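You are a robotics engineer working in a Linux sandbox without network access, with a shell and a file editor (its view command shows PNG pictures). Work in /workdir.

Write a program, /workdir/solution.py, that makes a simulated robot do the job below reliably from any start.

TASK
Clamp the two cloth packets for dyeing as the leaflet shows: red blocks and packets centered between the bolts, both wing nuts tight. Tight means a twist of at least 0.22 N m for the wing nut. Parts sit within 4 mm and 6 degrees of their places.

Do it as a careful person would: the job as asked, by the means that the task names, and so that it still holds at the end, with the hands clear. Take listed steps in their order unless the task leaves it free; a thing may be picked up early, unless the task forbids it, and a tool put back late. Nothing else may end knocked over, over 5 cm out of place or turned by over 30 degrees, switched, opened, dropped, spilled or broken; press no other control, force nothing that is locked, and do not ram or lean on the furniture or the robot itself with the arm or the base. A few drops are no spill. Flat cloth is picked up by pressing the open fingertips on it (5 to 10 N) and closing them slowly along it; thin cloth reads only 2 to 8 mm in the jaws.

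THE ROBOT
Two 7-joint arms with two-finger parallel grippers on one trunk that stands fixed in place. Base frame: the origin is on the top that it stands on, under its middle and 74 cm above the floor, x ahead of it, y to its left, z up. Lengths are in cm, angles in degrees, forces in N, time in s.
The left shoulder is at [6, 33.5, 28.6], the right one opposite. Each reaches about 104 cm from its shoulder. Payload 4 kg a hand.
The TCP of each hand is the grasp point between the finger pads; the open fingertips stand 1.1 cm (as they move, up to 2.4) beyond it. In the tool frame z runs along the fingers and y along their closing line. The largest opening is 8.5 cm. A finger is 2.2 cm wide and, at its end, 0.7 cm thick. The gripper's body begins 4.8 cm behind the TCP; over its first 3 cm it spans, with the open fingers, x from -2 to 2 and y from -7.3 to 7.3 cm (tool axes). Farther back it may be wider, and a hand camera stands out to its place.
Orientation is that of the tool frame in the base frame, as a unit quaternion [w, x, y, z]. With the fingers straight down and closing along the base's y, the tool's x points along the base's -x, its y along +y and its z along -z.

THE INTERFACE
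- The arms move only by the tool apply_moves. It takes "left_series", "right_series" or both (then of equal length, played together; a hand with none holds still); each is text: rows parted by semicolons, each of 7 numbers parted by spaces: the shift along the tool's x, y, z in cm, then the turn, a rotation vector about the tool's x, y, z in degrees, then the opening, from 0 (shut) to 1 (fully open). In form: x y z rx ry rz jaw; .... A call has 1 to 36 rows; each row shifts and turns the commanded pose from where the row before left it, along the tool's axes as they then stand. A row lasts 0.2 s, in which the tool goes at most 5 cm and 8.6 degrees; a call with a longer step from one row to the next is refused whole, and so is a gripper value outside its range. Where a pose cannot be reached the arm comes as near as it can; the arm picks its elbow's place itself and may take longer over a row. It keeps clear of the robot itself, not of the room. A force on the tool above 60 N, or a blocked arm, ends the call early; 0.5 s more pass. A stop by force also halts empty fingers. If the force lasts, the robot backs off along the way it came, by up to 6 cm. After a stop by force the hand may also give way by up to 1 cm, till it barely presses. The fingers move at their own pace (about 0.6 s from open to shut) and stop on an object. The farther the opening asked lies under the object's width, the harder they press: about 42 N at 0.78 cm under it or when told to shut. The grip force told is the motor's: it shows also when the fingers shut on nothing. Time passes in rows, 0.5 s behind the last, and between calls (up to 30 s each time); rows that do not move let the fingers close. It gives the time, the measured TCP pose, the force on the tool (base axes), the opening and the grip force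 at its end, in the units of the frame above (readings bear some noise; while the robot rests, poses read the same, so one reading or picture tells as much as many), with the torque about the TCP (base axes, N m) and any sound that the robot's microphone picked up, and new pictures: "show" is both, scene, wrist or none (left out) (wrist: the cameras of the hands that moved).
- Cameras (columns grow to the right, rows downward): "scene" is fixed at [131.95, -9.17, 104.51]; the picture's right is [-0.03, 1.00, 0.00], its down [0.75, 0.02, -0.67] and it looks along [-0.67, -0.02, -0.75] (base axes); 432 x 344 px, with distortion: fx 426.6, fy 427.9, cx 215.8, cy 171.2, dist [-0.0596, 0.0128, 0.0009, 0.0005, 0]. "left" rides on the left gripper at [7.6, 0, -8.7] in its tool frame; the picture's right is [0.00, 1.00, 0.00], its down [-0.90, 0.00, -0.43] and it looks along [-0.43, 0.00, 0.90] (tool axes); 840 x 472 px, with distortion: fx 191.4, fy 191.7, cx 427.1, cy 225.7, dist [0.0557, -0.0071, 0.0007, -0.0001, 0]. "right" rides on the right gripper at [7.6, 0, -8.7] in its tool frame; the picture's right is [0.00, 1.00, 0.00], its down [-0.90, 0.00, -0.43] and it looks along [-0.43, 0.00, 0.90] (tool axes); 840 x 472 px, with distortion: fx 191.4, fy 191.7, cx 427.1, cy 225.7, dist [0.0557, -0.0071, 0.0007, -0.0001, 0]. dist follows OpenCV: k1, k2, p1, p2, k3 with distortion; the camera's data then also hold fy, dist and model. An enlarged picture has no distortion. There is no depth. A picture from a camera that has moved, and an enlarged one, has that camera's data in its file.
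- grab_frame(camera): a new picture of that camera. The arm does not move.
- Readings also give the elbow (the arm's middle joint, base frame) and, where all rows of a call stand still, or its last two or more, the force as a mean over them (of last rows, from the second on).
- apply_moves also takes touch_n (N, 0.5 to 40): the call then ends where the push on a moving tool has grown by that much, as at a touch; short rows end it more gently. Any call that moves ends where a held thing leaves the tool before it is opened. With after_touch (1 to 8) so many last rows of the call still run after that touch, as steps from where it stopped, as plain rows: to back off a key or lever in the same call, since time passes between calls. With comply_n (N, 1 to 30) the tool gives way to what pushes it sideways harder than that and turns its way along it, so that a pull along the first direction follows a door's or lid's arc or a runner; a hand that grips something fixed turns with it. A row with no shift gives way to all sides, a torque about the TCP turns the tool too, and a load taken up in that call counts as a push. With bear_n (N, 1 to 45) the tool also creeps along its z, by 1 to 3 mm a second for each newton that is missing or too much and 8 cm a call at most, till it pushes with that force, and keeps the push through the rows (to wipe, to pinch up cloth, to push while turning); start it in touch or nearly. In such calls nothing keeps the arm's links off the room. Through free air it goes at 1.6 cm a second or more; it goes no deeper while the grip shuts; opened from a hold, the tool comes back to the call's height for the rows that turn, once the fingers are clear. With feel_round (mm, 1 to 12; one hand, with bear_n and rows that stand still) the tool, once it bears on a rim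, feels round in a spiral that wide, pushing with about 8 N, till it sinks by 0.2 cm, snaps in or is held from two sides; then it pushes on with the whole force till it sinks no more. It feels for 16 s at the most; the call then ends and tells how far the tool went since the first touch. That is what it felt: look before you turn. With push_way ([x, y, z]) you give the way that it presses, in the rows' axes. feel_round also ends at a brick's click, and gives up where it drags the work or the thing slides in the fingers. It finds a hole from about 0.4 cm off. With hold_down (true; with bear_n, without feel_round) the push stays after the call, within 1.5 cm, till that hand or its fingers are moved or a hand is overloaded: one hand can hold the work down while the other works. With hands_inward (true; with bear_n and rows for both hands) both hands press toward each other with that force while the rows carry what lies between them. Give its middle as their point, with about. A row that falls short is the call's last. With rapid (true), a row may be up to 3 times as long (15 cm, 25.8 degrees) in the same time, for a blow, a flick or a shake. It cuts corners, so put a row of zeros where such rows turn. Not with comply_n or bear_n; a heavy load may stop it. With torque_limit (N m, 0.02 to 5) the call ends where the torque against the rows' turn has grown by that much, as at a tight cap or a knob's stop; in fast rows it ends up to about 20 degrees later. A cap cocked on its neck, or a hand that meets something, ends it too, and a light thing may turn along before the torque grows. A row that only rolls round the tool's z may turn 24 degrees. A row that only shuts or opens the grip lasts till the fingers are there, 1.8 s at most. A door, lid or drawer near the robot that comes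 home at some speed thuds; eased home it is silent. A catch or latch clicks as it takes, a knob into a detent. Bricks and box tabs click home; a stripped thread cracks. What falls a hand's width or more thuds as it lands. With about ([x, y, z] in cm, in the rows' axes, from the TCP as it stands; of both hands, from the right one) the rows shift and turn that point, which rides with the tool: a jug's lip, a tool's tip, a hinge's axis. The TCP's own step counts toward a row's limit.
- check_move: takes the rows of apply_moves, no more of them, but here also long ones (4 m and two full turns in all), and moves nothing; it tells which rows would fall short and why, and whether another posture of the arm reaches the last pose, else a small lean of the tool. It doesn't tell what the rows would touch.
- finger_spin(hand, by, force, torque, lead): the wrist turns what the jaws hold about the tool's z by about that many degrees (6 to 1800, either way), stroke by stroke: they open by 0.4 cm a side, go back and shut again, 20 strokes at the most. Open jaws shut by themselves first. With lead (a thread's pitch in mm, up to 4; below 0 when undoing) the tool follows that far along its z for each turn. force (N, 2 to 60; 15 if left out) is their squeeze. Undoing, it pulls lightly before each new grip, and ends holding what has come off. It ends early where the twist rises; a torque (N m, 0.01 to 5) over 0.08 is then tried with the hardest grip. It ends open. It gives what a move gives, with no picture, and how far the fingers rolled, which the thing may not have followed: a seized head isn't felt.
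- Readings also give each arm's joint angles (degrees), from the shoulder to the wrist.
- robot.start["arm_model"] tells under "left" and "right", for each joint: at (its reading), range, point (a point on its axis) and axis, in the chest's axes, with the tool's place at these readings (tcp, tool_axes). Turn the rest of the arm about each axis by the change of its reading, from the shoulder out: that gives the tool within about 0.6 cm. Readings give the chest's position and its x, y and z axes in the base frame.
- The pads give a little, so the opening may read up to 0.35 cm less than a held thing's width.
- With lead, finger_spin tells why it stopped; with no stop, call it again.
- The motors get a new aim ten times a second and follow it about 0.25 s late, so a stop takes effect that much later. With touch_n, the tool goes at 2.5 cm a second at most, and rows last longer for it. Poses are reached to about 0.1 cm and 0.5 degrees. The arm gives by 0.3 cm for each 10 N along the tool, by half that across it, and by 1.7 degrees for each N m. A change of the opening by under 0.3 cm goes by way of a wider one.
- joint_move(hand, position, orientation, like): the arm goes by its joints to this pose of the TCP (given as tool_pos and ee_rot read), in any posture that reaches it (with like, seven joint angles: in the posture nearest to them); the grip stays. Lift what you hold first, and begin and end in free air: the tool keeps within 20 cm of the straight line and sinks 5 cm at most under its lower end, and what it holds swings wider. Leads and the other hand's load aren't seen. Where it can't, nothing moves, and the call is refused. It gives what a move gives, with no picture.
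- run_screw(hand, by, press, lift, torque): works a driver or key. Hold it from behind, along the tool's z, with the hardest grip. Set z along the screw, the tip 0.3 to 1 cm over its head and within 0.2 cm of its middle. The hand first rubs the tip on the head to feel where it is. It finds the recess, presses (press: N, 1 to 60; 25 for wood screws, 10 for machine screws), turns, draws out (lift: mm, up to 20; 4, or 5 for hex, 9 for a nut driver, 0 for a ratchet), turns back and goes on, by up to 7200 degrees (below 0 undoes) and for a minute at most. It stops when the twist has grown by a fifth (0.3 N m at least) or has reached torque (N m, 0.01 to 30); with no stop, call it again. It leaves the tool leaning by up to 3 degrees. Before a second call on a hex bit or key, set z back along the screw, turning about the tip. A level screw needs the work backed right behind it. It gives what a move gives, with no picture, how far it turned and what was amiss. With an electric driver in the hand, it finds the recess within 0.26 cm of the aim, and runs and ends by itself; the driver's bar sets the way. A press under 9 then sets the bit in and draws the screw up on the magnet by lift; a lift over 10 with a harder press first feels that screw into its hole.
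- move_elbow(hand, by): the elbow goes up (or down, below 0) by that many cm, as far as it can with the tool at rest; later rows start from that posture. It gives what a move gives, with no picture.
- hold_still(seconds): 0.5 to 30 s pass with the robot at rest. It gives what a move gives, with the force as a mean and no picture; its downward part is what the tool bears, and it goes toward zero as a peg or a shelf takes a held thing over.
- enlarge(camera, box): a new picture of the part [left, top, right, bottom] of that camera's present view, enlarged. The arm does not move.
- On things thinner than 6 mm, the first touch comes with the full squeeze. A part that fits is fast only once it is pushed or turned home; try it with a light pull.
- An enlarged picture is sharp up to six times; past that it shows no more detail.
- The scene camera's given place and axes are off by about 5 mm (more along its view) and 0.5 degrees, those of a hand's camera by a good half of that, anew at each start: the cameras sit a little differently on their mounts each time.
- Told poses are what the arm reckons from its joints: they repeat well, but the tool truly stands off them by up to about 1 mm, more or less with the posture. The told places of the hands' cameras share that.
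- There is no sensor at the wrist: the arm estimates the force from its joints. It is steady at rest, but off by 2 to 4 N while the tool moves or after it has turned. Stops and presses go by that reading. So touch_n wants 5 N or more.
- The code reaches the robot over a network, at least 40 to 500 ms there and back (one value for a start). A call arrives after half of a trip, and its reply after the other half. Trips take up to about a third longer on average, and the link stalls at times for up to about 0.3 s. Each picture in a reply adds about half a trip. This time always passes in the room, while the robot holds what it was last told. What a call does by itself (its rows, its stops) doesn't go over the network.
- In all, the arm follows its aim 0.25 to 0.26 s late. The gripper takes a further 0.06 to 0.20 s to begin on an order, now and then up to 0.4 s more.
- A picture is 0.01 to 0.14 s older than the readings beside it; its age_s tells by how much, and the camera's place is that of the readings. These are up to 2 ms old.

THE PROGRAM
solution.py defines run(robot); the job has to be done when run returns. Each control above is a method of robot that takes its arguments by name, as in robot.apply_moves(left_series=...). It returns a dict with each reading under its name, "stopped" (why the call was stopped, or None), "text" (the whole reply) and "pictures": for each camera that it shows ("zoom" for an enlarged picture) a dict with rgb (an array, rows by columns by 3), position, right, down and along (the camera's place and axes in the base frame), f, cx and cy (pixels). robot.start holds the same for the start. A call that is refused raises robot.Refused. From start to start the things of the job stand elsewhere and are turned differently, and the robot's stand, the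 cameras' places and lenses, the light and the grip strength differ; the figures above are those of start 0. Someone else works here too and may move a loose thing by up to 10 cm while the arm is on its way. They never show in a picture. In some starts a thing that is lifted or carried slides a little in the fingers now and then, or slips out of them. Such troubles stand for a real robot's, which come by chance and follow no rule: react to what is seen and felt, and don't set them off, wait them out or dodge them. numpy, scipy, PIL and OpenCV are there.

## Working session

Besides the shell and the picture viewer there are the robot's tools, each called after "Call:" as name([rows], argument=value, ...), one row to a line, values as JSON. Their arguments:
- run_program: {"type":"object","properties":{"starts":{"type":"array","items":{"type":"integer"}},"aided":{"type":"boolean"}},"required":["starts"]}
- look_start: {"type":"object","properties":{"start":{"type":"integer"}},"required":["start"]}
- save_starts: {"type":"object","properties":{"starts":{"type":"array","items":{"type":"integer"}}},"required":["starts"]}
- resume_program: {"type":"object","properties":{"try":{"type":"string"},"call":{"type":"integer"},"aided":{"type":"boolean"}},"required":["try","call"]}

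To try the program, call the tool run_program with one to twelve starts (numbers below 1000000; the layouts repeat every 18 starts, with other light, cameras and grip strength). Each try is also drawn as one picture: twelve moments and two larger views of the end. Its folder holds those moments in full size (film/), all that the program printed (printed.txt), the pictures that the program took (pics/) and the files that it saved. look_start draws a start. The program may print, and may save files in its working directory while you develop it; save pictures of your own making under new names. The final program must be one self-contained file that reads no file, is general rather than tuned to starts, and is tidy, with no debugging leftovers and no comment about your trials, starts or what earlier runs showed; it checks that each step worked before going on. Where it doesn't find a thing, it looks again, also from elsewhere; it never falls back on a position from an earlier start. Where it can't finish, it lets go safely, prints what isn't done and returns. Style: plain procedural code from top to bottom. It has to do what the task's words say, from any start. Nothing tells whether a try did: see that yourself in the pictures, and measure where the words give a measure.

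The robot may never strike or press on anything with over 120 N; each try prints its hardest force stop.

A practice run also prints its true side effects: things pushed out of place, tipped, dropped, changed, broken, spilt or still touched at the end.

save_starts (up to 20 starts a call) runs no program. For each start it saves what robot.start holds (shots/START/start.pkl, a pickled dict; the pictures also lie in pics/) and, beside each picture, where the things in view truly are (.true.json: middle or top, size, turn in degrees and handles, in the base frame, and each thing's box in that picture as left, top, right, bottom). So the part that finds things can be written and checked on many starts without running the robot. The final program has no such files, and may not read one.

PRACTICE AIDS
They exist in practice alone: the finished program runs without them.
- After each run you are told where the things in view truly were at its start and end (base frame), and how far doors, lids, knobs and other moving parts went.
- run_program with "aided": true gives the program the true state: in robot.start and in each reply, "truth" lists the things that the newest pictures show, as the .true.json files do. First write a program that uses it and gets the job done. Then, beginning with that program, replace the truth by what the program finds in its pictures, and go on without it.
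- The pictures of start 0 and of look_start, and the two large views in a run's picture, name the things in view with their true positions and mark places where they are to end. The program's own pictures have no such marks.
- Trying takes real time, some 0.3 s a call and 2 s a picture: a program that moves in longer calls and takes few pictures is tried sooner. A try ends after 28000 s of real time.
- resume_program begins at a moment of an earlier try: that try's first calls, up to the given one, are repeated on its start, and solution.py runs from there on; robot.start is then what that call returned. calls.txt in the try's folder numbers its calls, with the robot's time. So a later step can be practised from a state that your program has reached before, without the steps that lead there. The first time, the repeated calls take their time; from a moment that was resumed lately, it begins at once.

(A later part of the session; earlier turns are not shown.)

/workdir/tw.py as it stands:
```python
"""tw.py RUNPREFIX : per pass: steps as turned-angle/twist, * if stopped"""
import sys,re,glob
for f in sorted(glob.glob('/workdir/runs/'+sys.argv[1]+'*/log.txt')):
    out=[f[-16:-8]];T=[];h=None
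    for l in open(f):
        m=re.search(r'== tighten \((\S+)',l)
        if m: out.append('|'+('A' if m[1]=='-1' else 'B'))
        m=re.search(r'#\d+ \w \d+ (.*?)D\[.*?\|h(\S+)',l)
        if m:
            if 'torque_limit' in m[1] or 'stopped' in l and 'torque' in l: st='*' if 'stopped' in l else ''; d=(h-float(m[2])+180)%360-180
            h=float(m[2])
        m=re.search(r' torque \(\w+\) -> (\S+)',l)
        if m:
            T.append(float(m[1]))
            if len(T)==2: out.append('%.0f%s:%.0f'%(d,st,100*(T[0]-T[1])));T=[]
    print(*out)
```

Call:
run_program(starts=[400,401,402,403,404,405,406,407,408,409,410,411], aided=false)

```text
start 400: the program ran to its end; ended at 1055 s after 514 calls; force stops 0; side effects: none; picture: runs/034_start400/film.png
truly, at the start (base frame, cm): resist block middle [62.6, -24.4, 1.8], turned 45.0 degrees; cloth packet middle [46.5, -28.0, 1.9], turned 93.0 degrees; cloth packet middle [55.0, -28.0, 1.9], turned 86.0 degrees; resist block middle [64.0, -32.5, 1.8], turned 90.0 degrees; clamp bar middle [72.8, -15.3, 1.6], turned 91.0 degrees; steel washer middle [63.5, 15.0, 2.0], turned 90.0 degrees; steel washer middle [55.5, 15.0, 2.0], turned 90.0 degrees; wing nut middle [63.5, 23.0, 2.2], turned 110.0 degrees; wing nut middle [53.6, 23.3, 2.2], turned 9.0 degrees; clamp leaflet middle [23.2, 1.5, 13.3], turned 98.0 degrees; clamp base middle [51.5, -5.0, 6.4], turned 90.0 degrees; project board middle [55.5, -5.0, 1.0], turned 90.0 degrees
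truly, at the end (base frame, cm): cloth packet middle [51.6, -4.8, 5.4], turned 88.0 degrees; cloth packet middle [51.7, -4.8, 7.0], turned 88.0 degrees; resist block middle [51.6, -4.9, 8.4], turned 177.0 degrees; clamp bar middle [51.5, -4.9, 9.9], turned 89.0 degrees; steel washer middle [51.3, -12.8, 10.8], turned 44.0 degrees; steel washer middle [51.7, 3.2, 10.8], turned 129.0 degrees; wing nut middle [51.7, 3.1, 11.9], turned -133.0 degrees; wing nut middle [51.3, -12.9, 11.9], turned 52.0 degrees; yellow t-shirt middle [37.7, 52.1, 3.2], its own corners (two of the hem, then the upper outer ends) [[45.6, 52.6, 0.1], [38.4, 51.7, 0.1], [32.7, 61.9, 0.1], [43.2, 44.4, 0.1]], the middle of its top edge [29.3, 54.3, 0.5], 20% lying open
122 Trying again: the yellow packet is no longer where it was
1044 Done: the packets are clamped and both wing nuts are tight.

start 401: the program ran to its end; ended at 1096 s after 507 calls; force stops 0; side effects: none; picture: runs/034_start401/film.png
truly, at the start (base frame, cm): resist block middle [76.0, -21.6, 1.8], turned 135.0 degrees; cloth packet middle [66.9, -38.8, 1.9], turned 2.0 degrees; cloth packet middle [72.8, -30.4, 1.9], turned 131.0 degrees; resist block middle [82.4, -27.2, 1.8], turned 135.0 degrees; clamp bar middle [65.7, -11.1, 1.9], turned 119.0 degrees; steel washer middle [48.4, 6.0, 2.0], turned 135.0 degrees; steel washer middle [42.8, 0.4, 2.0], turned 135.0 degrees; wing nut middle [42.7, 9.2, 2.2], turned 84.0 degrees; wing nut middle [37.1, 6.0, 2.2], turned 175.0 degrees; clamp leaflet middle [41.3, -41.6, 13.3], turned 131.0 degrees; clamp base middle [54.1, -16.6, 6.4], turned 135.0 degrees; project board middle [56.9, -13.8, 1.0], turned 135.0 degrees
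truly, at the end (base frame, cm): resist block middle [54.4, -16.6, 3.9], turned 71.0 degrees; cloth packet middle [54.5, -16.4, 5.4], turned -49.0 degrees; cloth packet middle [54.4, -16.5, 7.0], turned 132.0 degrees; resist block middle [54.4, -16.6, 8.4], turned 86.0 degrees; clamp bar middle [54.4, -16.5, 9.9], turned 132.0 degrees; steel washer middle [59.6, -22.5, 10.8], turned 94.0 degrees; steel washer middle [49.0, -10.5, 10.8], turned 91.0 degrees; wing nut middle [49.0, -10.5, 11.9], turned 76.0 degrees; wing nut middle [59.7, -22.4, 11.9], turned -59.0 degrees; clamp leaflet middle [41.3, -41.6, 13.3], turned 131.0 degrees; clamp base middle [54.4, -16.5, 6.4], turned 132.0 degrees
110 Trying again: the white packet is no longer where it was
1082 Done: the packets are clamped and both wing nuts are tight.

start 402: the program ran to its end; ended at 875 s after 484 calls; force stops 0; side effects: none; picture: runs/034_start402/film.png
truly, at the start (base frame, cm): resist block middle [42.1, -19.5, 1.8], turned 45.0 degrees; cloth packet middle [27.2, -10.3, 1.9], turned 48.0 degrees; cloth packet middle [33.2, -16.3, 1.9], turned 41.0 degrees; resist block middle [35.7, -24.8, 1.8], turned 163.0 degrees; clamp bar middle [60.7, -3.3, 1.9], turned 7.0 degrees; steel washer middle [69.7, 8.1, 2.0], turned 45.0 degrees; steel washer middle [64.0, 13.8, 2.0], turned 45.0 degrees; wing nut middle [75.3, 13.8, 2.2], turned 65.0 degrees; wing nut middle [69.7, 19.4, 2.2], turned 85.0 degrees; clamp leaflet middle [26.9, 22.6, 13.3], turned 44.0 degrees; clamp base middle [47.0, 2.5, 6.4], turned 45.0 degrees; project board middle [49.9, -0.4, 1.0], turned 45.0 degrees
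truly, at the end (base frame, cm): resist block middle [47.0, 2.9, 8.4], turned 75.0 degrees; cloth packet middle [47.0, 2.9, 5.4], turned 45.0 degrees; cloth packet middle [47.0, 2.9, 7.0], turned 46.0 degrees; resist block middle [47.0, 2.9, 3.9], turned -167.0 degrees; clamp bar middle [47.1, 2.7, 9.9], turned 44.0 degrees; steel washer middle [41.2, -2.9, 10.8], turned 45.0 degrees; steel washer middle [52.8, 8.1, 10.8], turned 73.0 degrees; wing nut middle [41.2, -2.9, 11.9], turned 33.0 degrees; wing nut middle [52.9, 8.1, 11.9], turned 29.0 degrees; clamp leaflet middle [26.9, 22.6, 13.3], turned 44.0 degrees; yellow t-shirt middle [77.6, 52.6, 3.2], its own corners (two of the hem, then the upper outer ends) [[83.5, 47.3, 0.1], [77.8, 51.8, 0.1], [81.1, 63.0, 0.1], [76.1, 43.3, 0.1]], the middle of its top edge [73.3, 60.1, 0.5], 20% lying open
865 Done: the packets are clamped and both wing nuts are tight.

start 403: the program ran to its end; ended at 842 s after 461 calls; force stops 0; side effects: none; picture: runs/034_start403/film.png
truly, at the start (base frame, cm): resist block middle [63.5, -24.0, 1.8], turned 90.0 degrees; cloth packet middle [46.5, -28.0, 1.9], turned 93.0 degrees; cloth packet middle [55.0, -28.0, 1.9], turned 86.0 degrees; resist block middle [64.9, -31.3, 1.8], turned -72.0 degrees; clamp bar middle [60.6, -4.2, 1.9], turned -88.0 degrees; steel washer middle [63.5, 15.0, 2.0], turned 90.0 degrees; steel washer middle [55.5, 15.0, 2.0], turned 90.0 degrees; wing nut middle [62.7, 22.2, 2.2], turned 78.0 degrees; wing nut middle [56.7, 21.5, 2.2], turned 38.0 degrees; clamp leaflet middle [22.9, 1.5, 13.3], turned 85.0 degrees; clamp base middle [51.5, -5.0, 6.4], turned 90.0 degrees; project board middle [55.5, -5.0, 1.0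], turned 90.0 degrees
truly, at the end (base frame, cm): cloth packet middle [51.3, -4.7, 5.4], turned 92.0 degrees; cloth packet middle [51.4, -4.5, 7.0], turned 92.0 degrees; resist block middle [51.4, -4.6, 8.4], turned 19.0 degrees; clamp bar middle [51.5, -4.9, 9.9], turned -91.0 degrees; steel washer middle [51.4, -12.8, 10.8], turned 47.0 degrees; steel washer middle [51.6, 3.2, 10.8], turned 116.0 degrees; wing nut middle [51.4, -12.8, 11.9], turned 52.0 degrees; wing nut middle [51.7, 3.2, 11.9], turned 33.0 degrees; yellow t-shirt middle [37.7, 52.1, 3.2], its own corners (two of the hem, then the upper outer ends) [[45.6, 52.6, 0.1], [38.4, 51.7, 0.1], [32.7, 61.9, 0.1], [43.2, 44.4, 0.1]], the middle of its top edge [29.3, 54.3, 0.5], 20% lying open
832 Done: the packets are clamped and both wing nuts are tight.

start 404: the program ran to its end; ended at 901 s after 495 calls; force stops 0; side effects: none; picture: runs/034_start404/film.png
truly, at the start (base frame, cm): resist block middle [64.5, -22.2, 1.8], turned -144.0 degrees; cloth packet middle [46.5, -28.0, 1.9], turned 93.0 degrees; cloth packet middle [55.0, -28.0, 1.9], turned 86.0 degrees; resist block middle [64.0, -32.5, 1.8], turned 90.0 degrees; clamp bar middle [72.6, 3.7, 1.7], turned -91.0 degrees; steel washer middle [63.5, 15.0, 2.0], turned 90.0 degrees; steel washer middle [55.5, 15.0, 2.0], turned 90.0 degrees; wing nut middle [63.4, 21.1, 2.2], turned 61.0 degrees; wing nut middle [55.5, 23.0, 2.2], turned 130.0 degrees; clamp base middle [51.5, -5.0, 6.4], turned 90.0 degrees; clamp leaflet middle [23.3, -2.9, 13.3], turned 83.0 degrees; project board middle [55.5, -5.0, 1.0], turned 90.0 degrees
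truly, at the end (base frame, cm): cloth packet middle [51.4, -4.9, 5.4], turned 88.0 degrees; cloth packet middle [51.5, -4.8, 7.0], turned 88.0 degrees; resist block middle [51.4, -4.8, 8.4], turned -174.0 degrees; clamp bar middle [51.5, -4.8, 9.9], turned -92.0 degrees; steel washer middle [51.2, -12.8, 10.8], turned 42.0 degrees; steel washer middle [51.7, 3.2, 10.8], turned 53.0 degrees; wing nut middle [51.6, 3.1, 11.9], turned 47.0 degrees; wing nut middle [51.1, -12.9, 11.9], turned -130.0 degrees; yellow t-shirt middle [37.7, 52.1, 3.2], its own corners (two of the hem, then the upper outer ends) [[45.6, 52.5, 0.1], [38.4, 51.7, 0.1], [32.8, 61.9, 0.1], [43.2, 44.4, 0.1]], the middle of its top edge [29.3, 54.3, 0.5], 20% lying open
76 Trying again: the white packet is no longer where it was
891 Done: the packets are clamped and both wing nuts are tight.

start 405: the program ran to its end; ended at 881 s after 482 calls; force stops 0; side effects: none; picture: runs/034_start405/film.png
truly, at the start (base frame, cm): resist block middle [41.1, -20.6, 1.8], turned 45.0 degrees; cloth packet middle [27.2, -10.3, 1.9], turned 48.0 degrees; cloth packet middle [33.2, -16.3, 1.9], turned 41.0 degrees; resist block middle [36.4, -25.8, 1.8], turned 45.0 degrees; clamp bar middle [77.9, 8.6, 1.9], turned -133.0 degrees; steel washer middle [69.7, 8.1, 2.0], turned 45.0 degrees; steel washer middle [64.0, 13.8, 2.0], turned 45.0 degrees; wing nut middle [75.3, 13.8, 2.2], turned 65.0 degrees; wing nut middle [68.9, 17.7, 2.2], turned -154.0 degrees; clamp leaflet middle [24.1, 14.6, 13.3], turned 47.0 degrees; project board middle [49.9, -0.4, 1.0], turned 45.0 degrees; clamp base middle [47.0, 2.5, 6.4], turned 45.0 degrees
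truly, at the end (base frame, cm): resist block middle [47.0, 2.7, 8.4], turned 146.0 degrees; cloth packet middle [47.1, 2.7, 5.4], turned 44.0 degrees; cloth packet middle [47.1, 2.7, 7.0], turned 44.0 degrees; resist block middle [47.0, 2.8, 3.9], turned 74.0 degrees; clamp bar middle [47.1, 2.7, 9.9], turned -136.0 degrees; steel washer middle [41.3, -2.9, 10.8], turned 46.0 degrees; steel washer middle [52.9, 8.1, 10.8], turned 65.0 degrees; wing nut middle [41.3, -3.0, 11.9], turned 50.0 degrees; wing nut middle [52.9, 8.1, 11.9], turned -148.0 degrees; yellow t-shirt middle [77.6, 52.6, 3.2], its own corners (two of the hem, then the upper outer ends) [[83.5, 47.3, 0.1], [77.8, 51.8, 0.1], [81.1, 63.0, 0.1], [76.1, 43.3, 0.1]], the middle of its top edge [73.3, 60.1, 0.5], 20% lying open
47 Trying again: the block is no longer where it was
869 Done: the packets are clamped and both wing nuts are tight.

start 406: the program ran to its end; ended at 995 s after 476 calls; force stops 0; side effects: none; picture: runs/034_start406/film.png
truly, at the start (base frame, cm): resist block middle [63.5, -24.0, 1.8], turned 90.0 degrees; cloth packet middle [45.4, -27.3, 1.9], turned -75.0 degrees; cloth packet middle [55.0, -28.0, 1.9], turned 86.0 degrees; resist block middle [64.0, -32.5, 1.8], turned 90.0 degrees; clamp bar middle [71.2, -6.5, 1.9], turned -94.0 degrees; steel washer middle [63.5, 15.0, 2.0], turned 90.0 degrees; steel washer middle [55.5, 15.0, 2.0], turned 90.0 degrees; wing nut middle [63.5, 23.0, 2.2], turned 110.0 degrees; wing nut middle [55.5, 23.0, 2.2], turned 130.0 degrees; clamp leaflet middle [25.3, 1.8, 13.3], turned 94.0 degrees; clamp base middle [51.5, -5.0, 6.4], turned 90.0 degrees; project board middle [55.5, -5.0, 1.0],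 turned 90.0 degrees
truly, at the end (base frame, cm): resist block middle [51.4, -4.8, 3.9], turned 163.0 degrees; cloth packet middle [51.5, -4.8, 5.4], turned 88.0 degrees; cloth packet middle [51.5, -4.8, 7.0], turned 88.0 degrees; resist block middle [51.5, -4.7, 8.4], turned 177.0 degrees; clamp bar middle [51.5, -4.9, 9.9], turned -92.0 degrees; steel washer middle [51.2, -12.8, 10.8], turned 40.0 degrees; steel washer middle [51.9, 3.2, 10.8], turned 126.0 degrees; wing nut middle [51.3, -12.8, 11.9], turned -127.0 degrees; wing nut middle [51.9, 3.2, 11.9], turned -152.0 degrees; yellow t-shirt middle [37.7, 52.1, 3.2], its own corners (two of the hem, then the upper outer ends) [[45.6, 52.5, 0.1], [38.4, 51.7, 0.1], [32.8, 61.9, 0.1], [43.2, 44.4, 0.1]], the middle of its top edge [29.3, 54.3, 0.5], 20% lying open
983 Done: the packets are clamped and both wing nuts are tight.

start 407: the program ran to its end; ended at 869 s after 472 calls; force stops 0; side effects: none; picture: runs/034_start407/film.png
truly, at the start (base frame, cm): resist block middle [58.5, -19.0, 1.8], turned 90.0 degrees; cloth packet middle [41.5, -23.0, 1.9], turned 93.0 degrees; cloth packet middle [50.0, -23.0, 1.9], turned 86.0 degrees; resist block middle [57.7, -28.9, 1.8], turned -40.0 degrees; clamp bar middle [62.2, 1.3, 1.9], turned -63.0 degrees; steel washer middle [58.5, 20.0, 2.0], turned 90.0 degrees; steel washer middle [50.5, 20.0, 2.0], turned 90.0 degrees; wing nut middle [58.5, 28.0, 2.2], turned 110.0 degrees; wing nut middle [50.5, 28.0, 2.2], turned 130.0 degrees; clamp base middle [46.5, 0.0, 6.4], turned 90.0 degrees; project board middle [50.5, 0.0, 1.0], turned 90.0 degrees; clamp leaflet middle [17.4, -5.1, 13.3], turned 94.0 degrees
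truly, at the end (base frame, cm): cloth packet middle [46.3, 0.3, 5.4], turned 89.0 degrees; cloth packet middle [46.3, 0.4, 7.0], turned 88.0 degrees; resist block middle [46.2, 0.3, 8.4], turned 47.0 degrees; clamp bar middle [46.3, 0.3, 9.9], turned -91.0 degrees; steel washer middle [45.9, -7.8, 10.8], turned 44.0 degrees; steel washer middle [46.4, 8.2, 10.8], turned 133.0 degrees; wing nut middle [46.4, 8.2, 11.9], turned -131.0 degrees; wing nut middle [46.0, -7.8, 11.9], turned -126.0 degrees; yellow t-shirt middle [32.7, 57.1, 3.2], its own corners (two of the hem, then the upper outer ends) [[40.6, 57.6, 0.1], [33.4, 56.7, 0.1], [27.7, 66.9, 0.1], [38.2, 49.4, 0.1]], the middle of its top edge [24.3, 59.3, 0.5], 20% lying open
860 Done: the packets are clamped and both wing nuts are tight.

start 408: the program ran to its end; ended at 901 s after 481 calls; force stops 0; side effects: none; picture: runs/034_start408/film.png
truly, at the start (base frame, cm): resist block middle [42.1, -19.5, 1.8], turned 45.0 degrees; cloth packet middle [27.2, -10.3, 1.9], turned 48.0 degrees; cloth packet middle [33.2, -16.3, 1.9], turned 41.0 degrees; resist block middle [36.4, -25.8, 1.8], turned 45.0 degrees; clamp bar middle [57.8, -10.2, 1.9], turned -122.0 degrees; steel washer middle [69.7, 8.1, 2.0], turned 45.0 degrees; steel washer middle [64.0, 13.8, 2.0], turned 45.0 degrees; wing nut middle [75.3, 13.8, 2.2], turned 65.0 degrees; wing nut middle [69.7, 19.4, 2.2], turned 85.0 degrees; clamp leaflet middle [27.3, 22.2, 13.3], turned 46.0 degrees; clamp base middle [47.0, 2.5, 6.4], turned 45.0 degrees; project board middle [49.9, -0.4, 1.0], turned 45.0 degrees
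truly, at the end (base frame, cm): resist block middle [47.2, 2.6, 8.4], turned 112.0 degrees; cloth packet middle [47.2, 2.7, 5.4], turned 45.0 degrees; cloth packet middle [47.2, 2.7, 7.0], turned 45.0 degrees; resist block middle [47.2, 2.7, 3.9], turned 75.0 degrees; clamp bar middle [47.2, 2.7, 9.9], turned -136.0 degrees; steel washer middle [41.5, -3.0, 10.8], turned 45.0 degrees; steel washer middle [52.9, 8.2, 10.8], turned 36.0 degrees; wing nut middle [41.5, -3.0, 11.9], turned 50.0 degrees; wing nut middle [52.9, 8.2, 11.9], turned 33.0 degrees; clamp leaflet middle [27.3, 22.2, 13.3], turned 46.0 degrees; yarn cake middle [51.3, 76.0, 3.0], turned 18.0 degrees
48 Trying again: the block is no longer where it was
890 Done: the packets are clamped and both wing nuts are tight.

start 409: the program ran to its end; ended at 1093 s after 486 calls; force stops 0; side effects: none; picture: runs/034_start409/film.png
truly, at the start (base frame, cm): resist block middle [42.1, -19.5, 1.8], turned 45.0 degrees; cloth packet middle [27.2, -10.3, 1.9], turned 48.0 degrees; cloth packet middle [33.2, -16.3, 1.9], turned 41.0 degrees; resist block middle [35.8, -27.2, 1.8], turned -11.0 degrees; clamp bar middle [55.3, -12.5, 1.9], turned 22.0 degrees; steel washer middle [69.7, 8.1, 2.0], turned 45.0 degrees; steel washer middle [64.0, 13.8, 2.0], turned 45.0 degrees; wing nut middle [76.0, 14.5, 2.2], turned -100.0 degrees; wing nut middle [69.7, 19.4, 2.2], turned 85.0 degrees; clamp leaflet middle [27.7, 19.1, 13.3], turned 46.0 degrees; clamp base middle [47.0, 2.5, 6.4], turned 45.0 degrees; project board middle [49.9, -0.4, 1.0], turned 45.0 degrees
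truly, at the end (base frame, cm): resist block middle [47.1, 2.8, 3.9], turned 73.0 degrees; cloth packet middle [47.3, 2.7, 5.4], turned 44.0 degrees; cloth packet middle [47.2, 2.7, 7.0], turned 44.0 degrees; resist block middle [47.1, 2.6, 8.4], turned 16.0 degrees; clamp bar middle [47.2, 2.6, 9.9], turned 44.0 degrees; steel washer middle [41.2, -2.9, 10.8], turned 42.0 degrees; steel washer middle [52.8, 8.1, 10.8], turned 59.0 degrees; wing nut middle [41.2, -2.9, 11.9], turned -131.0 degrees; wing nut middle [52.8, 8.1, 11.9], turned 53.0 degrees; yellow t-shirt middle [77.6, 52.6, 3.2], its own corners (two of the hem, then the upper outer ends) [[83.5, 47.3, 0.1], [77.8, 51.8, 0.1], [81.1, 63.0, 0.1], [76.1, 43.3, 0.1]], the middle of its top edge [73.3, 60.1, 0.5], 20% lying open; clamp leaflet middle [27.7, 19.1, 13.3], turned 46.0 degrees; yarn cake middle [51.3, 76.0, 3.0], turned 18.0 degrees
1079 Done: the packets are clamped and both wing nuts are tight.

start 410: the program ran to its end; ended at 855 s after 471 calls; force stops 0; side effects: none; picture: runs/034_start410/film.png
truly, at the start (base frame, cm): resist block middle [43.7, -18.4, 1.8], turned -87.0 degrees; cloth packet middle [27.2, -10.3, 1.9], turned 48.0 degrees; cloth packet middle [33.2, -16.3, 1.9], turned 41.0 degrees; resist block middle [36.4, -25.8, 1.8], turned 45.0 degrees; clamp bar middle [52.8, -5.5, 1.9], turned -138.0 degrees; steel washer middle [69.7, 8.1, 2.0], turned 45.0 degrees; steel washer middle [64.0, 13.8, 2.0], turned 45.0 degrees; wing nut middle [75.3, 13.8, 2.2], turned 65.0 degrees; wing nut middle [71.4, 18.9, 2.2], turned 180.0 degrees; clamp leaflet middle [27.3, 21.5, 13.3], turned 42.0 degrees; clamp base middle [47.0, 2.5, 6.4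], turned 45.0 degrees; project board middle [49.9, -0.4, 1.0], turned 45.0 degrees
truly, at the end (base frame, cm): resist block middle [47.0, 2.6, 3.9], turned -59.0 degrees; cloth packet middle [47.0, 2.6, 5.4], turned 44.0 degrees; cloth packet middle [47.1, 2.6, 7.0], turned 43.0 degrees; resist block middle [47.0, 2.7, 8.4], turned 73.0 degrees; clamp bar middle [47.0, 2.7, 9.9], turned -137.0 degrees; steel washer middle [41.2, -2.8, 10.8], turned 47.0 degrees; steel washer middle [52.8, 8.1, 10.8], turned 65.0 degrees; wing nut middle [41.2, -2.9, 11.9], turned 53.0 degrees; wing nut middle [52.8, 8.1, 11.9], turned -143.0 degrees; clamp leaflet middle [27.3, 21.5, 13.3], turned 42.0 degrees; yarn cake middle [51.3, 76.0, 3.0], turned 18.0 degrees
843 Done: the packets are clamped and both wing nuts are tight.

start 411: the program ran to its end; ended at 946 s after 498 calls; force stops 0; side effects: none; picture: runs/034_start411/film.png
truly, at the start (base frame, cm): resist block middle [42.1, -19.5, 1.8], turned 45.0 degrees; cloth packet middle [27.2, -10.3, 1.9], turned 48.0 degrees; cloth packet middle [34.6, -16.0, 1.9], turned -137.0 degrees; resist block middle [36.4, -25.8, 1.8], turned 45.0 degrees; clamp bar middle [62.6, -7.7, 1.9], turned 28.0 degrees; steel washer middle [69.7, 8.1, 2.0], turned 45.0 degrees; steel washer middle [64.0, 13.8, 2.0], turned 45.0 degrees; wing nut middle [75.3, 13.8, 2.2], turned 65.0 degrees; wing nut middle [69.7, 19.4, 2.2], turned 85.0 degrees; clamp leaflet middle [27.6, 23.1, 13.3], turned 56.0 degrees; clamp base middle [47.0, 2.5, 6.4], turned 45.0 degrees; project board middle [49.9, -0.4, 1.0], turned 45.0 degrees
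truly, at the end (base frame, cm): resist block middle [47.2, 2.5, 8.4], turned 74.0 degrees; cloth packet middle [47.1, 2.6, 5.4], turned 44.0 degrees; cloth packet middle [47.2, 2.7, 7.0], turned -136.0 degrees; resist block middle [47.1, 2.6, 3.9], turned 74.0 degrees; clamp bar middle [47.1, 2.6, 9.9], turned 44.0 degrees; steel washer middle [41.4, -3.0, 10.8], turned 42.0 degrees; steel washer middle [52.9, 8.1, 10.8], turned 63.0 degrees; wing nut middle [41.4, -3.0, 11.9], turned 41.0 degrees; wing nut middle [52.9, 8.1, 11.9], turned 41.0 degrees; clamp leaflet middle [27.6, 23.1, 13.3], turned 56.0 degrees; yellow t-shirt middle [77.6, 52.6, 3.2], its own corners (two of the hem, then the upper outer ends) [[83.5, 47.3, 0.1], [77.8, 51.8, 0.1], [81.1, 63.0, 0.1], [76.1, 43.3, 0.1]], the middle of its top edge [73.3, 60.1, 0.5], 20% lying open
190 Trying again: the bar has shifted in the fingers
934 Done: the packets are clamped and both wing nuts are tight.
```

```bash
cd /workdir; python3 tw.py 034; grep -c leant runs/034*/log.txt | tr '\n' ' '; grep -h 'heard' runs/034*/log.txt | sed 's/.*\[\x27heard/heard/' | sort | uniq -c; python3 leaf.py 034 4; for s in 402 403; do grep 'fix_base\|fix_bolt\|== install\|== run_down\|== tighten\|find_on_clamp' runs/034_start$s/log.txt | cut -c1-110 | head -60; done
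```

```text
start400 |A 15:-4 35:3 10:-12 |B 15:2 35:10 35:14 34:-22 |A 15:6 35:17 20:14 35:-6 15:9 |B 15:29 20:1 34:39 19:48 |A 14:42
start401 |A 15:0 35:6 10:-2 |B 15:2 35:2 35:-6 35:-4 |A 15:1 35:1 35:4 34:11 |B 14:22 20:16 19:33 19:37 19:42 19:70 |A 5*:40
start402 |A 15:2 35:10 10:5 |B 15:-3 35:-2 35:13 35:4 |A 15:2 35:14 35:-1 35:14 |B 14:7 34:16 19:22 19:40 19:73 |A 13:37 19:86
start403 |A 15:4 35:3 10:-3 |B 15:-2 35:-2 35:-10 35:3 |A 15:2 35:-1 35:-1 35:12 |B 14:9 34:13 34:37 19:73 |A 14:55
start404 |A 15:6 35:-5 10:-7 |B 14:7 35:3 35:11 35:1 |A 15:5 35:-7 35:27 20:0 15:-2 |B 14:2 34:22 19:22 19:46 |A 13:45
start405 |A 15:4 35:-1 10:1 |B 14:5 35:8 35:-16 35:-2 |A 15:-5 35:2 35:1 35:6 |B 15:19 20:10 34:22 19:35 19:54 |A 13*:43
start406 |A 15:7 35:-6 10:-2 |B 15:13 35:3 35:2 35:-1 |A 15:5 35:-4 35:7 35:0 |B 14:12 34:22 19:26 19:40 19:69 |A 12*:22
start407 |A 15:4 35:-2 10:-1 |B 15:0 35:4 35:0 35:6 |A 15:3 35:3 35:6 35:7 |B 15:10 34:30 19:33 19:48 |A 13:46
start408 |A 15:-4 35:-4 10:-1 |B 15:-4 35:2 35:-6 35:1 |A 15:-2 34:8 35:2 35:11 |B 15:19 20:12 34:19 19:26 19:61 |A 14:61
start409 |A 15:11 35:-3 10:2 |B 15:0 35:3 35:3 35:-6 |A 15:8 35:10 35:1 35:12 |B 14:4 34:26 19:26 19:44 |A 13:60
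start410 |A 15:3 35:2 10:-6 |B 14:0 35:-4 35:-2 35:10 |A 15:2 35:14 35:-2 35:5 |B 15:2 34:25 19:12 34:88 |A 13*:50
start411 |A 15:-9 35:-3 10:-1 |B 15:-5 35:5 35:2 35:7 |A 15:0 35:-6 35:2 35:7 |B 15:7 35:14 34:34 19:57 |A 14:38 19:53
runs/034_start400/log.txt:0 runs/034_start401/log.txt:0 runs/034_start402/log.txt:0 runs/034_start403/log.txt:0 runs/034_start404/log.txt:0 runs/034_start405/log.txt:0 runs/034_start406/log.txt:0 runs/034_start407/log.txt:0 runs/034_start408/log.txt:0 runs/034_start409/log.txt:0 runs/034_start410/log.txt:0 runs/034_start411/log.txt:0 034_start400 4 8.9 at 12 left #292 51.38 -12.95 13.84 0.6 [66.0, 65.0, 66.0, 52.0]
034_start401 5 7.9 at 17 right #31 75.93 -21.61 3.40 0.2 [12.0, 72.0, 13.0, 30.0]
034_start402 6 6.9 at 19 left #219 75.28 13.77 3.70 0.3 [18.0, 76.0, 12.0, 22.0]
034_start403 7 8.3 at 16 right #114 55.52 15.04 3.54 0.2 [49.0, 69.0, 19.0, 40.0]
034_start404 8 11.1 at 10 right #101 55.81 5.52 29.01 0.2 [35.0, 50.0, -9.0, 34.0]
034_start405 9 7.8 at 23 left #100 77.87 8.75 3.60 8.0 [18.0, 76.0, 4.0, 22.0]
034_start406 10 9.6 at 15 left #255 51.58 -12.97 13.80 0.4 [27.0, 67.0, -64.0, 49.0]
034_start407 11 6.2 at 9 right #114 50.57 20.06 3.69 0.2 [52.0, 69.0, 7.0, 38.0]
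034_start408 12 7.0 at 20 left #220 75.29 13.65 3.72 0.2 [18.0, 76.0, 14.0, 22.0]
034_start409 13 7.7 at 21 left #210 75.90 14.25 3.62 6.0 [24.0, 75.0, 35.0, 28.0]
034_start410 14 7.1 at 20 left #223 75.25 13.69 3.66 0.2 [20.0, 76.0, 26.0, 24.0]
034_start411 15 6.9 at 19 left #236 75.26 13.81 3.74 0.1 [18.0, 76.0, 17.0, 23.0]
  45.0 == install (block 3.30 0)
  61.7 fix_bolt (view32 1) -> True [46.97 2.47 1.10|h44.6 t0.0]  c0.0
  74.8 fix_base (view40) -> True [47.00 2.47 1.10|h44.6 t0.0]  c0.1
  74.8 find_on_clamp (right block 3.30 0) -> [47.05 2.53 3.30|h0.0 t0.0]  c0.2
  74.8 == install (white packet 4.60 0)
  92.9 fix_bolt (view51 1) -> True [46.96 2.44 1.10|h44.6 t0.0]  c0.0
 104.0 fix_base (view56) -> True [47.00 2.45 1.10|h44.6 t0.0]  c0.1
 104.0 find_on_clamp (right white packet 4.60 0) -> [47.03 2.43 4.60|h44.3 t0.0]  c0.3
 104.0 == install (yellow packet 6.20 0)
 121.2 fix_bolt (view67 1) -> True [46.98 2.44 1.10|h44.6 t0.0]  c0.0
 133.4 fix_base (view73) -> True [47.02 2.44 1.10|h44.6 t0.0]  c0.0
 133.4 find_on_clamp (right yellow packet 6.20 0) -> [47.10 2.49 6.20|h44.5 t0.0]  c0.3
 133.4 == install (block 7.80 0)
 148.8 fix_bolt (view84 1) -> True [46.97 2.46 1.10|h44.6 t0.0]  c0.0
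 159.8 fix_base (view89) -> True [46.99 2.44 1.10|h44.6 t0.0]  c0.1
 159.8 find_on_clamp (right block 7.80 0) -> [47.00 2.48 7.80|h0.0 t0.0]  c0.2
 159.8 == install (bar 9.10 0)
 172.1 fix_base (view95) -> True [46.98 2.47 1.10|h44.6 t0.0]  c0.1
 184.7 fix_bolt (view103 1) -> True [47.00 2.44 1.10|h44.6 t0.0]  c0.0
 202.1 fix_base (view110) -> True [47.00 2.46 1.10|h44.6 t0.0]  c0.0
 202.1 find_on_clamp (right bar 9.10 0) -> [47.06 2.50 9.10|h44.4 t0.0]  c0.2
 202.1 == install (washer 10.70 1)
 223.5 fix_bolt (view122 1) -> True [46.92 2.43 1.10|h44.6 t0.0]  c0.0
 234.0 find_on_clamp (left washer 10.70 1) -> [52.57 8.02 10.70|h-155.4 t0.0]  c0.1
 234.0 == install (washer 10.70 -1)
 253.3 fix_bolt (view143 -1) -> True [46.98 2.37 1.10|h44.6 t0.0]  c0.0
 264.5 find_on_clamp (left washer 10.70 -1) -> [41.30 -3.20 10.70|h61.7 t0.0]  c0.1
 264.5 == install (nut 11.70 1)
 281.7 fix_bolt (view161 1) -> True [46.97 2.47 1.10|h44.6 t0.0]  c0.1
 305.5 find_on_clamp (left nut 11.70 1) -> [52.58 8.13 11.70|h48.5 t0.0]  c0.1
 305.5 == run_down (1)
 405.6 == install (nut 11.70 -1)
 428.2 fix_bolt (view224 -1) -> True [47.14 2.45 1.10|h44.6 t0.0]  c0.0
 447.2 find_on_clamp (left nut 11.70 -1) -> [41.39 -3.21 11.70|h32.0 t0.0]  c0.1
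 447.2 == run_down (-1)
 543.4 == tighten (-1 60)
 547.0 fix_base (view269) -> True [46.96 2.52 1.10|h44.5 t0.0]  c0.1
 595.8 == tighten (1 120)
 601.9 fix_base (view308) -> True [47.05 2.56 1.10|h44.4 t0.0]  c0.0
 662.6 == tighten (-1 120)
 668.3 fix_base (view352) -> True [47.01 2.50 1.10|h44.4 t0.0]  c0.1
 733.5 == tighten (1 120)
 740.4 fix_base (view397) -> True [47.05 2.55 1.10|h44.1 t0.0]  c0.1
 812.9 == tighten (-1 120)
 819.9 fix_base (view451) -> True [47.09 2.48 1.10|h43.9 t0.0]  c0.1
  42.8 == install (block 3.30 0)
  58.3 fix_bolt (view30 1) -> True [51.52 -4.94 1.10|h90.0 t0.0]  c0.0
  70.3 fix_base (view36) -> True [51.51 -5.00 1.10|h90.0 t0.0]  c0.1
  70.3 find_on_clamp (right block 3.30 0) -> [51.52 -4.98 3.30|h0.0 t0.0]  c0.2
  70.3 == install (white packet 4.60 0)
  89.2 fix_bolt (view47 1) -> True [51.51 -4.94 1.10|h90.0 t0.0]  c0.0
 100.2 fix_base (view52) -> True [51.52 -4.99 1.10|h90.0 t0.0]  c0.1
 100.2 find_on_clamp (right white packet 4.60 0) -> [51.53 -5.02 4.60|h90.2 t0.0]  c0.3
 100.2 == install (yellow packet 6.20 0)
 118.4 fix_bolt (view63 1) -> True [51.53 -4.90 1.10|h90.0 t0.0]  c0.0
 129.8 fix_base (view68) -> True [51.53 -4.98 1.10|h90.1 t0.0]  c0.1
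 129.8 find_on_clamp (right yellow packet 6.20 0) -> [51.54 -4.86 6.20|h90.1 t0.0]  c0.3
 129.8 == install (block 7.80 0)
 146.6 fix_bolt (view80 1) -> True [51.54 -4.96 1.10|h90.1 t0.0]  c0.0
 157.8 fix_base (view85) -> True [51.52 -4.99 1.10|h90.1 t0.0]  c0.1
 157.8 find_on_clamp (right block 7.80 0) -> [51.54 -4.97 7.80|h0.0 t0.0]  c0.2
 157.8 == install (bar 9.10 0)
 162.9 fix_base (view90) -> True [51.52 -4.97 1.10|h90.0 t0.0]  c0.1
 176.3 fix_bolt (view98 1) -> True [51.53 -4.95 1.10|h90.0 t0.0]  c0.0
 196.1 fix_base (view108) -> True [51.52 -5.00 1.10|h90.1 t0.0]  c0.0
 196.1 find_on_clamp (right bar 9.10 0) -> [51.59 -4.99 9.10|h90.0 t0.0]  c0.2
 196.1 == install (washer 10.70 1)
 212.9 fix_bolt (view119 1) -> True [51.55 -4.97 1.10|h90.1 t0.0]  c0.0
 224.2 find_on_clamp (right washer 10.70 1) -> [51.50 2.94 10.70|h-112.5 t0.0]  c0.1
 224.2 == install (washer 10.70 -1)
 250.9 fix_bolt (view144 -1) -> True [51.45 -4.95 1.10|h90.1 t0.0]  c0.0
 262.3 find_on_clamp (left washer 10.70 -1) -> [51.41 -12.95 10.70|h174.3 t0.0]  c0.1
 262.3 == install (nut 11.70 1)
 279.1 fix_bolt (view163 1) -> True [51.31 -4.96 1.10|h90.1 t0.0]  c0.0
 297.9 find_on_clamp (left nut 11.70 1) -> [51.33 3.06 11.70|h43.2 t0.0]  c0.1
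 297.9 == run_down (1)
 397.9 == install (nut 11.70 -1)
 417.6 fix_bolt (view216 -1) -> True [51.49 -4.84 1.10|h90.1 t0.0]  c0.0
 438.8 find_on_clamp (left nut 11.70 -1) -> [51.53 -12.84 11.70|h31.9 t0.0]  c0.1
 438.8 == run_down (-1)
 537.8 == tighten (-1 60)
 540.1 fix_base (view261) -> True [51.31 -4.85 1.10|h89.7 t0.0]  c0.0
 586.7 == tighten (1 120)
 591.9 fix_base (view298) -> True [51.46 -4.85 1.10|h89.8 t0.0]  c0.1
 652.4 == tighten (-1 120)
 658.4 fix_base (view343) -> True [51.37 -4.90 1.10|h89.7 t0.0]  c0.1
 721.8 == tighten (1 120)
 729.8 fix_base (view389) -> True [51.51 -4.89 1.10|h89.9 t0.0]  c0.1
 795.3 == tighten (-1 120)
 802.7 fix_base (view435) -> True [51.50 -4.86 1.10|h89.3 t0.0]  c0.1
```

View /workdir/runs/034_start403/film.png

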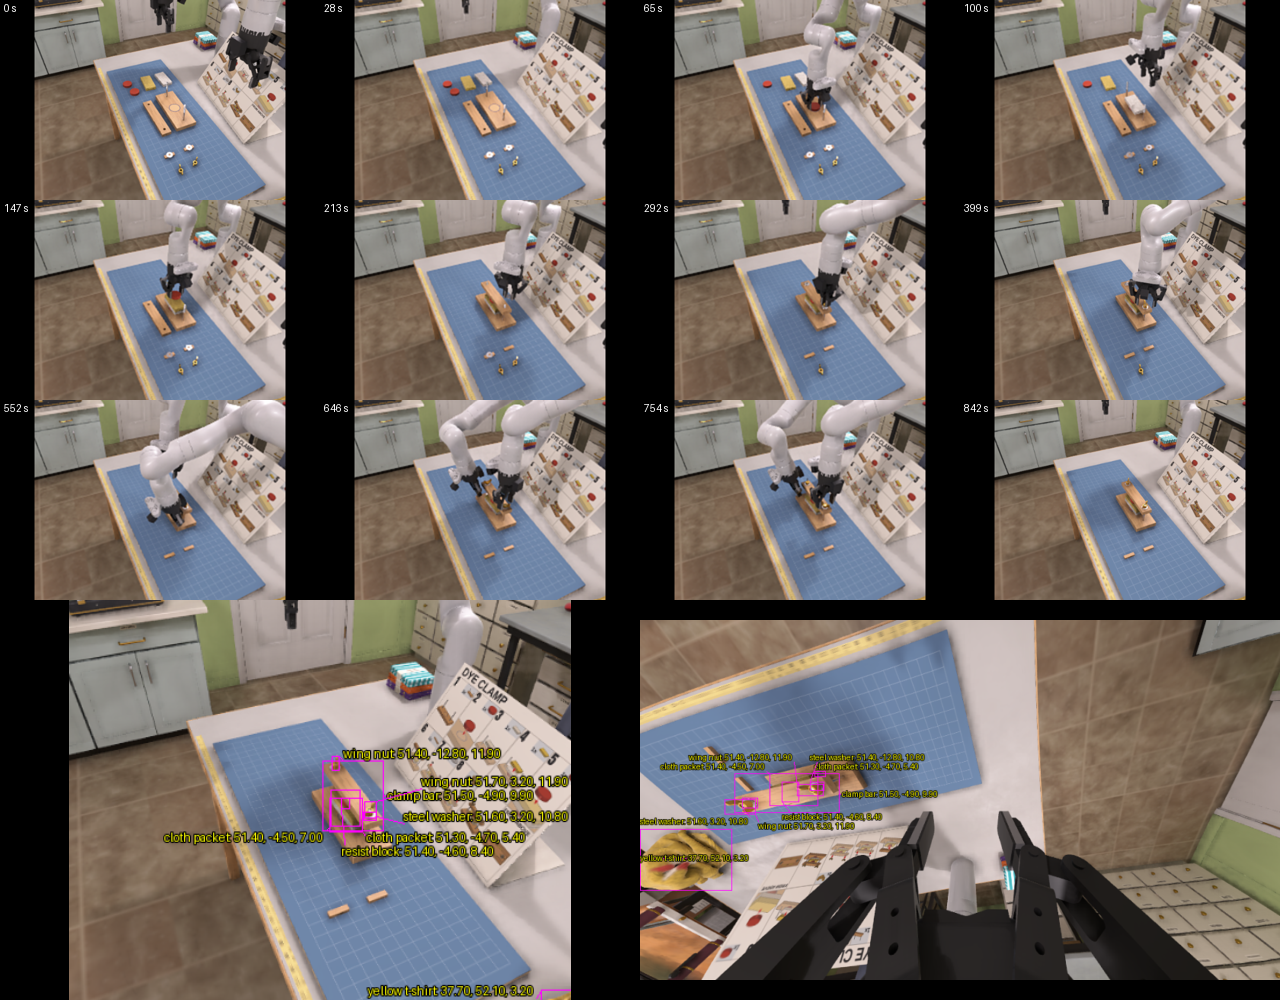

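Call:
run_program(starts=[402,403,409], aided=true)

```text
start 402: the program ran to its end; ended at 840 s after 468 calls; force stops 0; side effects: none; picture: runs/035_start402/film.png
truly, at the start (base frame, cm): resist block middle [42.1, -19.5, 1.8], turned 45.0 degrees; cloth packet middle [27.2, -10.3, 1.9], turned 48.0 degrees; cloth packet middle [33.2, -16.3, 1.9], turned 41.0 degrees; resist block middle [35.7, -24.8, 1.8], turned 163.0 degrees; clamp bar middle [60.7, -3.3, 1.9], turned 7.0 degrees; steel washer middle [69.7, 8.1, 2.0], turned 45.0 degrees; steel washer middle [64.0, 13.8, 2.0], turned 45.0 degrees; wing nut middle [75.3, 13.8, 2.2], turned 65.0 degrees; wing nut middle [69.7, 19.4, 2.2], turned 85.0 degrees; clamp leaflet middle [26.9, 22.6, 13.3], turned 44.0 degrees; clamp base middle [47.0, 2.5, 6.4], turned 45.0 degrees; project board middle [49.9, -0.4, 1.0], turned 45.0 degrees
truly, at the end (base frame, cm): resist block middle [47.4, 2.6, 8.4], turned 72.0 degrees; cloth packet middle [47.2, 2.5, 5.4], turned 43.0 degrees; cloth packet middle [47.3, 2.5, 7.0], turned 43.0 degrees; resist block middle [47.2, 2.6, 3.9], turned -170.0 degrees; clamp bar middle [47.3, 2.5, 9.9], turned 43.0 degrees; steel washer middle [41.3, -3.0, 10.8], turned 45.0 degrees; steel washer middle [53.1, 7.9, 10.8], turned 64.0 degrees; wing nut middle [41.4, -3.0, 11.9], turned 53.0 degrees; wing nut middle [53.1, 7.9, 11.9], turned 37.0 degrees; clamp leaflet middle [26.9, 22.6, 13.3], turned 44.0 degrees; yellow t-shirt middle [77.6, 52.6, 3.2], its own corners (two of the hem, then the upper outer ends) [[83.5, 47.3, 0.1], [77.8, 51.8, 0.1], [81.1, 63.0, 0.1], [76.1, 43.3, 0.1]], the middle of its top edge [73.3, 60.1, 0.5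], 20% lying open; yarn cake middle [51.3, 76.0, 3.0], turned 18.0 degrees
829 Done: the packets are clamped and both wing nuts are tight.

start 403: the program ran to its end; ended at 844 s after 473 calls; force stops 0; side effects: none; picture: runs/035_start403/film.png
truly, at the start (base frame, cm): resist block middle [63.5, -24.0, 1.8], turned 90.0 degrees; cloth packet middle [46.5, -28.0, 1.9], turned 93.0 degrees; cloth packet middle [55.0, -28.0, 1.9], turned 86.0 degrees; resist block middle [64.9, -31.3, 1.8], turned -72.0 degrees; clamp bar middle [60.6, -4.2, 1.9], turned -88.0 degrees; steel washer middle [63.5, 15.0, 2.0], turned 90.0 degrees; steel washer middle [55.5, 15.0, 2.0], turned 90.0 degrees; wing nut middle [62.7, 22.2, 2.2], turned 78.0 degrees; wing nut middle [56.7, 21.5, 2.2], turned 38.0 degrees; clamp leaflet middle [22.9, 1.5, 13.3], turned 85.0 degrees; clamp base middle [51.5, -5.0, 6.4], turned 90.0 degrees; project board middle [55.5, -5.0, 1.0], turned 90.0 degrees
truly, at the end (base frame, cm): cloth packet middle [51.7, -4.8, 5.4], turned 89.0 degrees; cloth packet middle [51.7, -4.9, 7.0], turned 89.0 degrees; resist block middle [51.7, -4.8, 8.4], turned 17.0 degrees; clamp bar middle [51.7, -5.0, 9.9], turned -92.0 degrees; steel washer middle [51.4, -13.0, 10.8], turned 46.0 degrees; steel washer middle [51.9, 2.9, 10.8], turned 128.0 degrees; wing nut middle [51.4, -13.0, 11.9], turned 52.0 degrees; wing nut middle [51.8, 3.0, 11.9], turned 51.0 degrees; yellow t-shirt middle [37.7, 52.1, 3.2], its own corners (two of the hem, then the upper outer ends) [[45.6, 52.6, 0.1], [38.4, 51.7, 0.1], [32.7, 61.9, 0.1], [43.2, 44.4, 0.1]], the middle of its top edge [29.3, 54.3, 0.5], 20% lying open
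407 Trying again: the nut is no longer where it was
834 Done: the packets are clamped and both wing nuts are tight.

start 409: the program ran to its end; ended at 1088 s after 486 calls; force stops 0; side effects: none; picture: runs/035_start409/film.png
truly, at the start (base frame, cm): resist block middle [42.1, -19.5, 1.8], turned 45.0 degrees; cloth packet middle [27.2, -10.3, 1.9], turned 48.0 degrees; cloth packet middle [33.2, -16.3, 1.9], turned 41.0 degrees; resist block middle [35.8, -27.2, 1.8], turned -11.0 degrees; clamp bar middle [55.3, -12.5, 1.9], turned 22.0 degrees; steel washer middle [69.7, 8.1, 2.0], turned 45.0 degrees; steel washer middle [64.0, 13.8, 2.0], turned 45.0 degrees; wing nut middle [76.0, 14.5, 2.2], turned -100.0 degrees; wing nut middle [69.7, 19.4, 2.2], turned 85.0 degrees; clamp leaflet middle [27.7, 19.1, 13.3], turned 46.0 degrees; clamp base middle [47.0, 2.5, 6.4], turned 45.0 degrees; project board middle [49.9, -0.4, 1.0], turned 45.0 degrees
truly, at the end (base frame, cm): resist block middle [47.0, 2.9, 3.9], turned 74.0 degrees; cloth packet middle [46.9, 2.8, 5.4], turned 44.0 degrees; cloth packet middle [47.0, 2.9, 7.0], turned 45.0 degrees; resist block middle [47.0, 3.0, 8.4], turned 18.0 degrees; clamp bar middle [47.2, 2.6, 9.9], turned 44.0 degrees; steel washer middle [41.3, -2.9, 10.8], turned 46.0 degrees; steel washer middle [53.0, 8.1, 10.8], turned 67.0 degrees; wing nut middle [41.3, -2.9, 11.9], turned -127.0 degrees; wing nut middle [53.0, 8.1, 11.9], turned 35.0 degrees; yellow t-shirt middle [77.6, 52.6, 3.2], its own corners (two of the hem, then the upper outer ends) [[83.5, 47.3, 0.1], [77.8, 51.8, 0.1], [81.1, 63.0, 0.1], [76.1, 43.3, 0.1]], the middle of its top edge [73.3, 60.1, 0.5],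 20% lying open; clamp leaflet middle [27.7, 19.1, 13.3], turned 46.0 degrees; yarn cake middle [51.3, 76.0, 3.0], turned 18.0 degrees
1075 Done: the packets are clamped and both wing nuts are tight.
```

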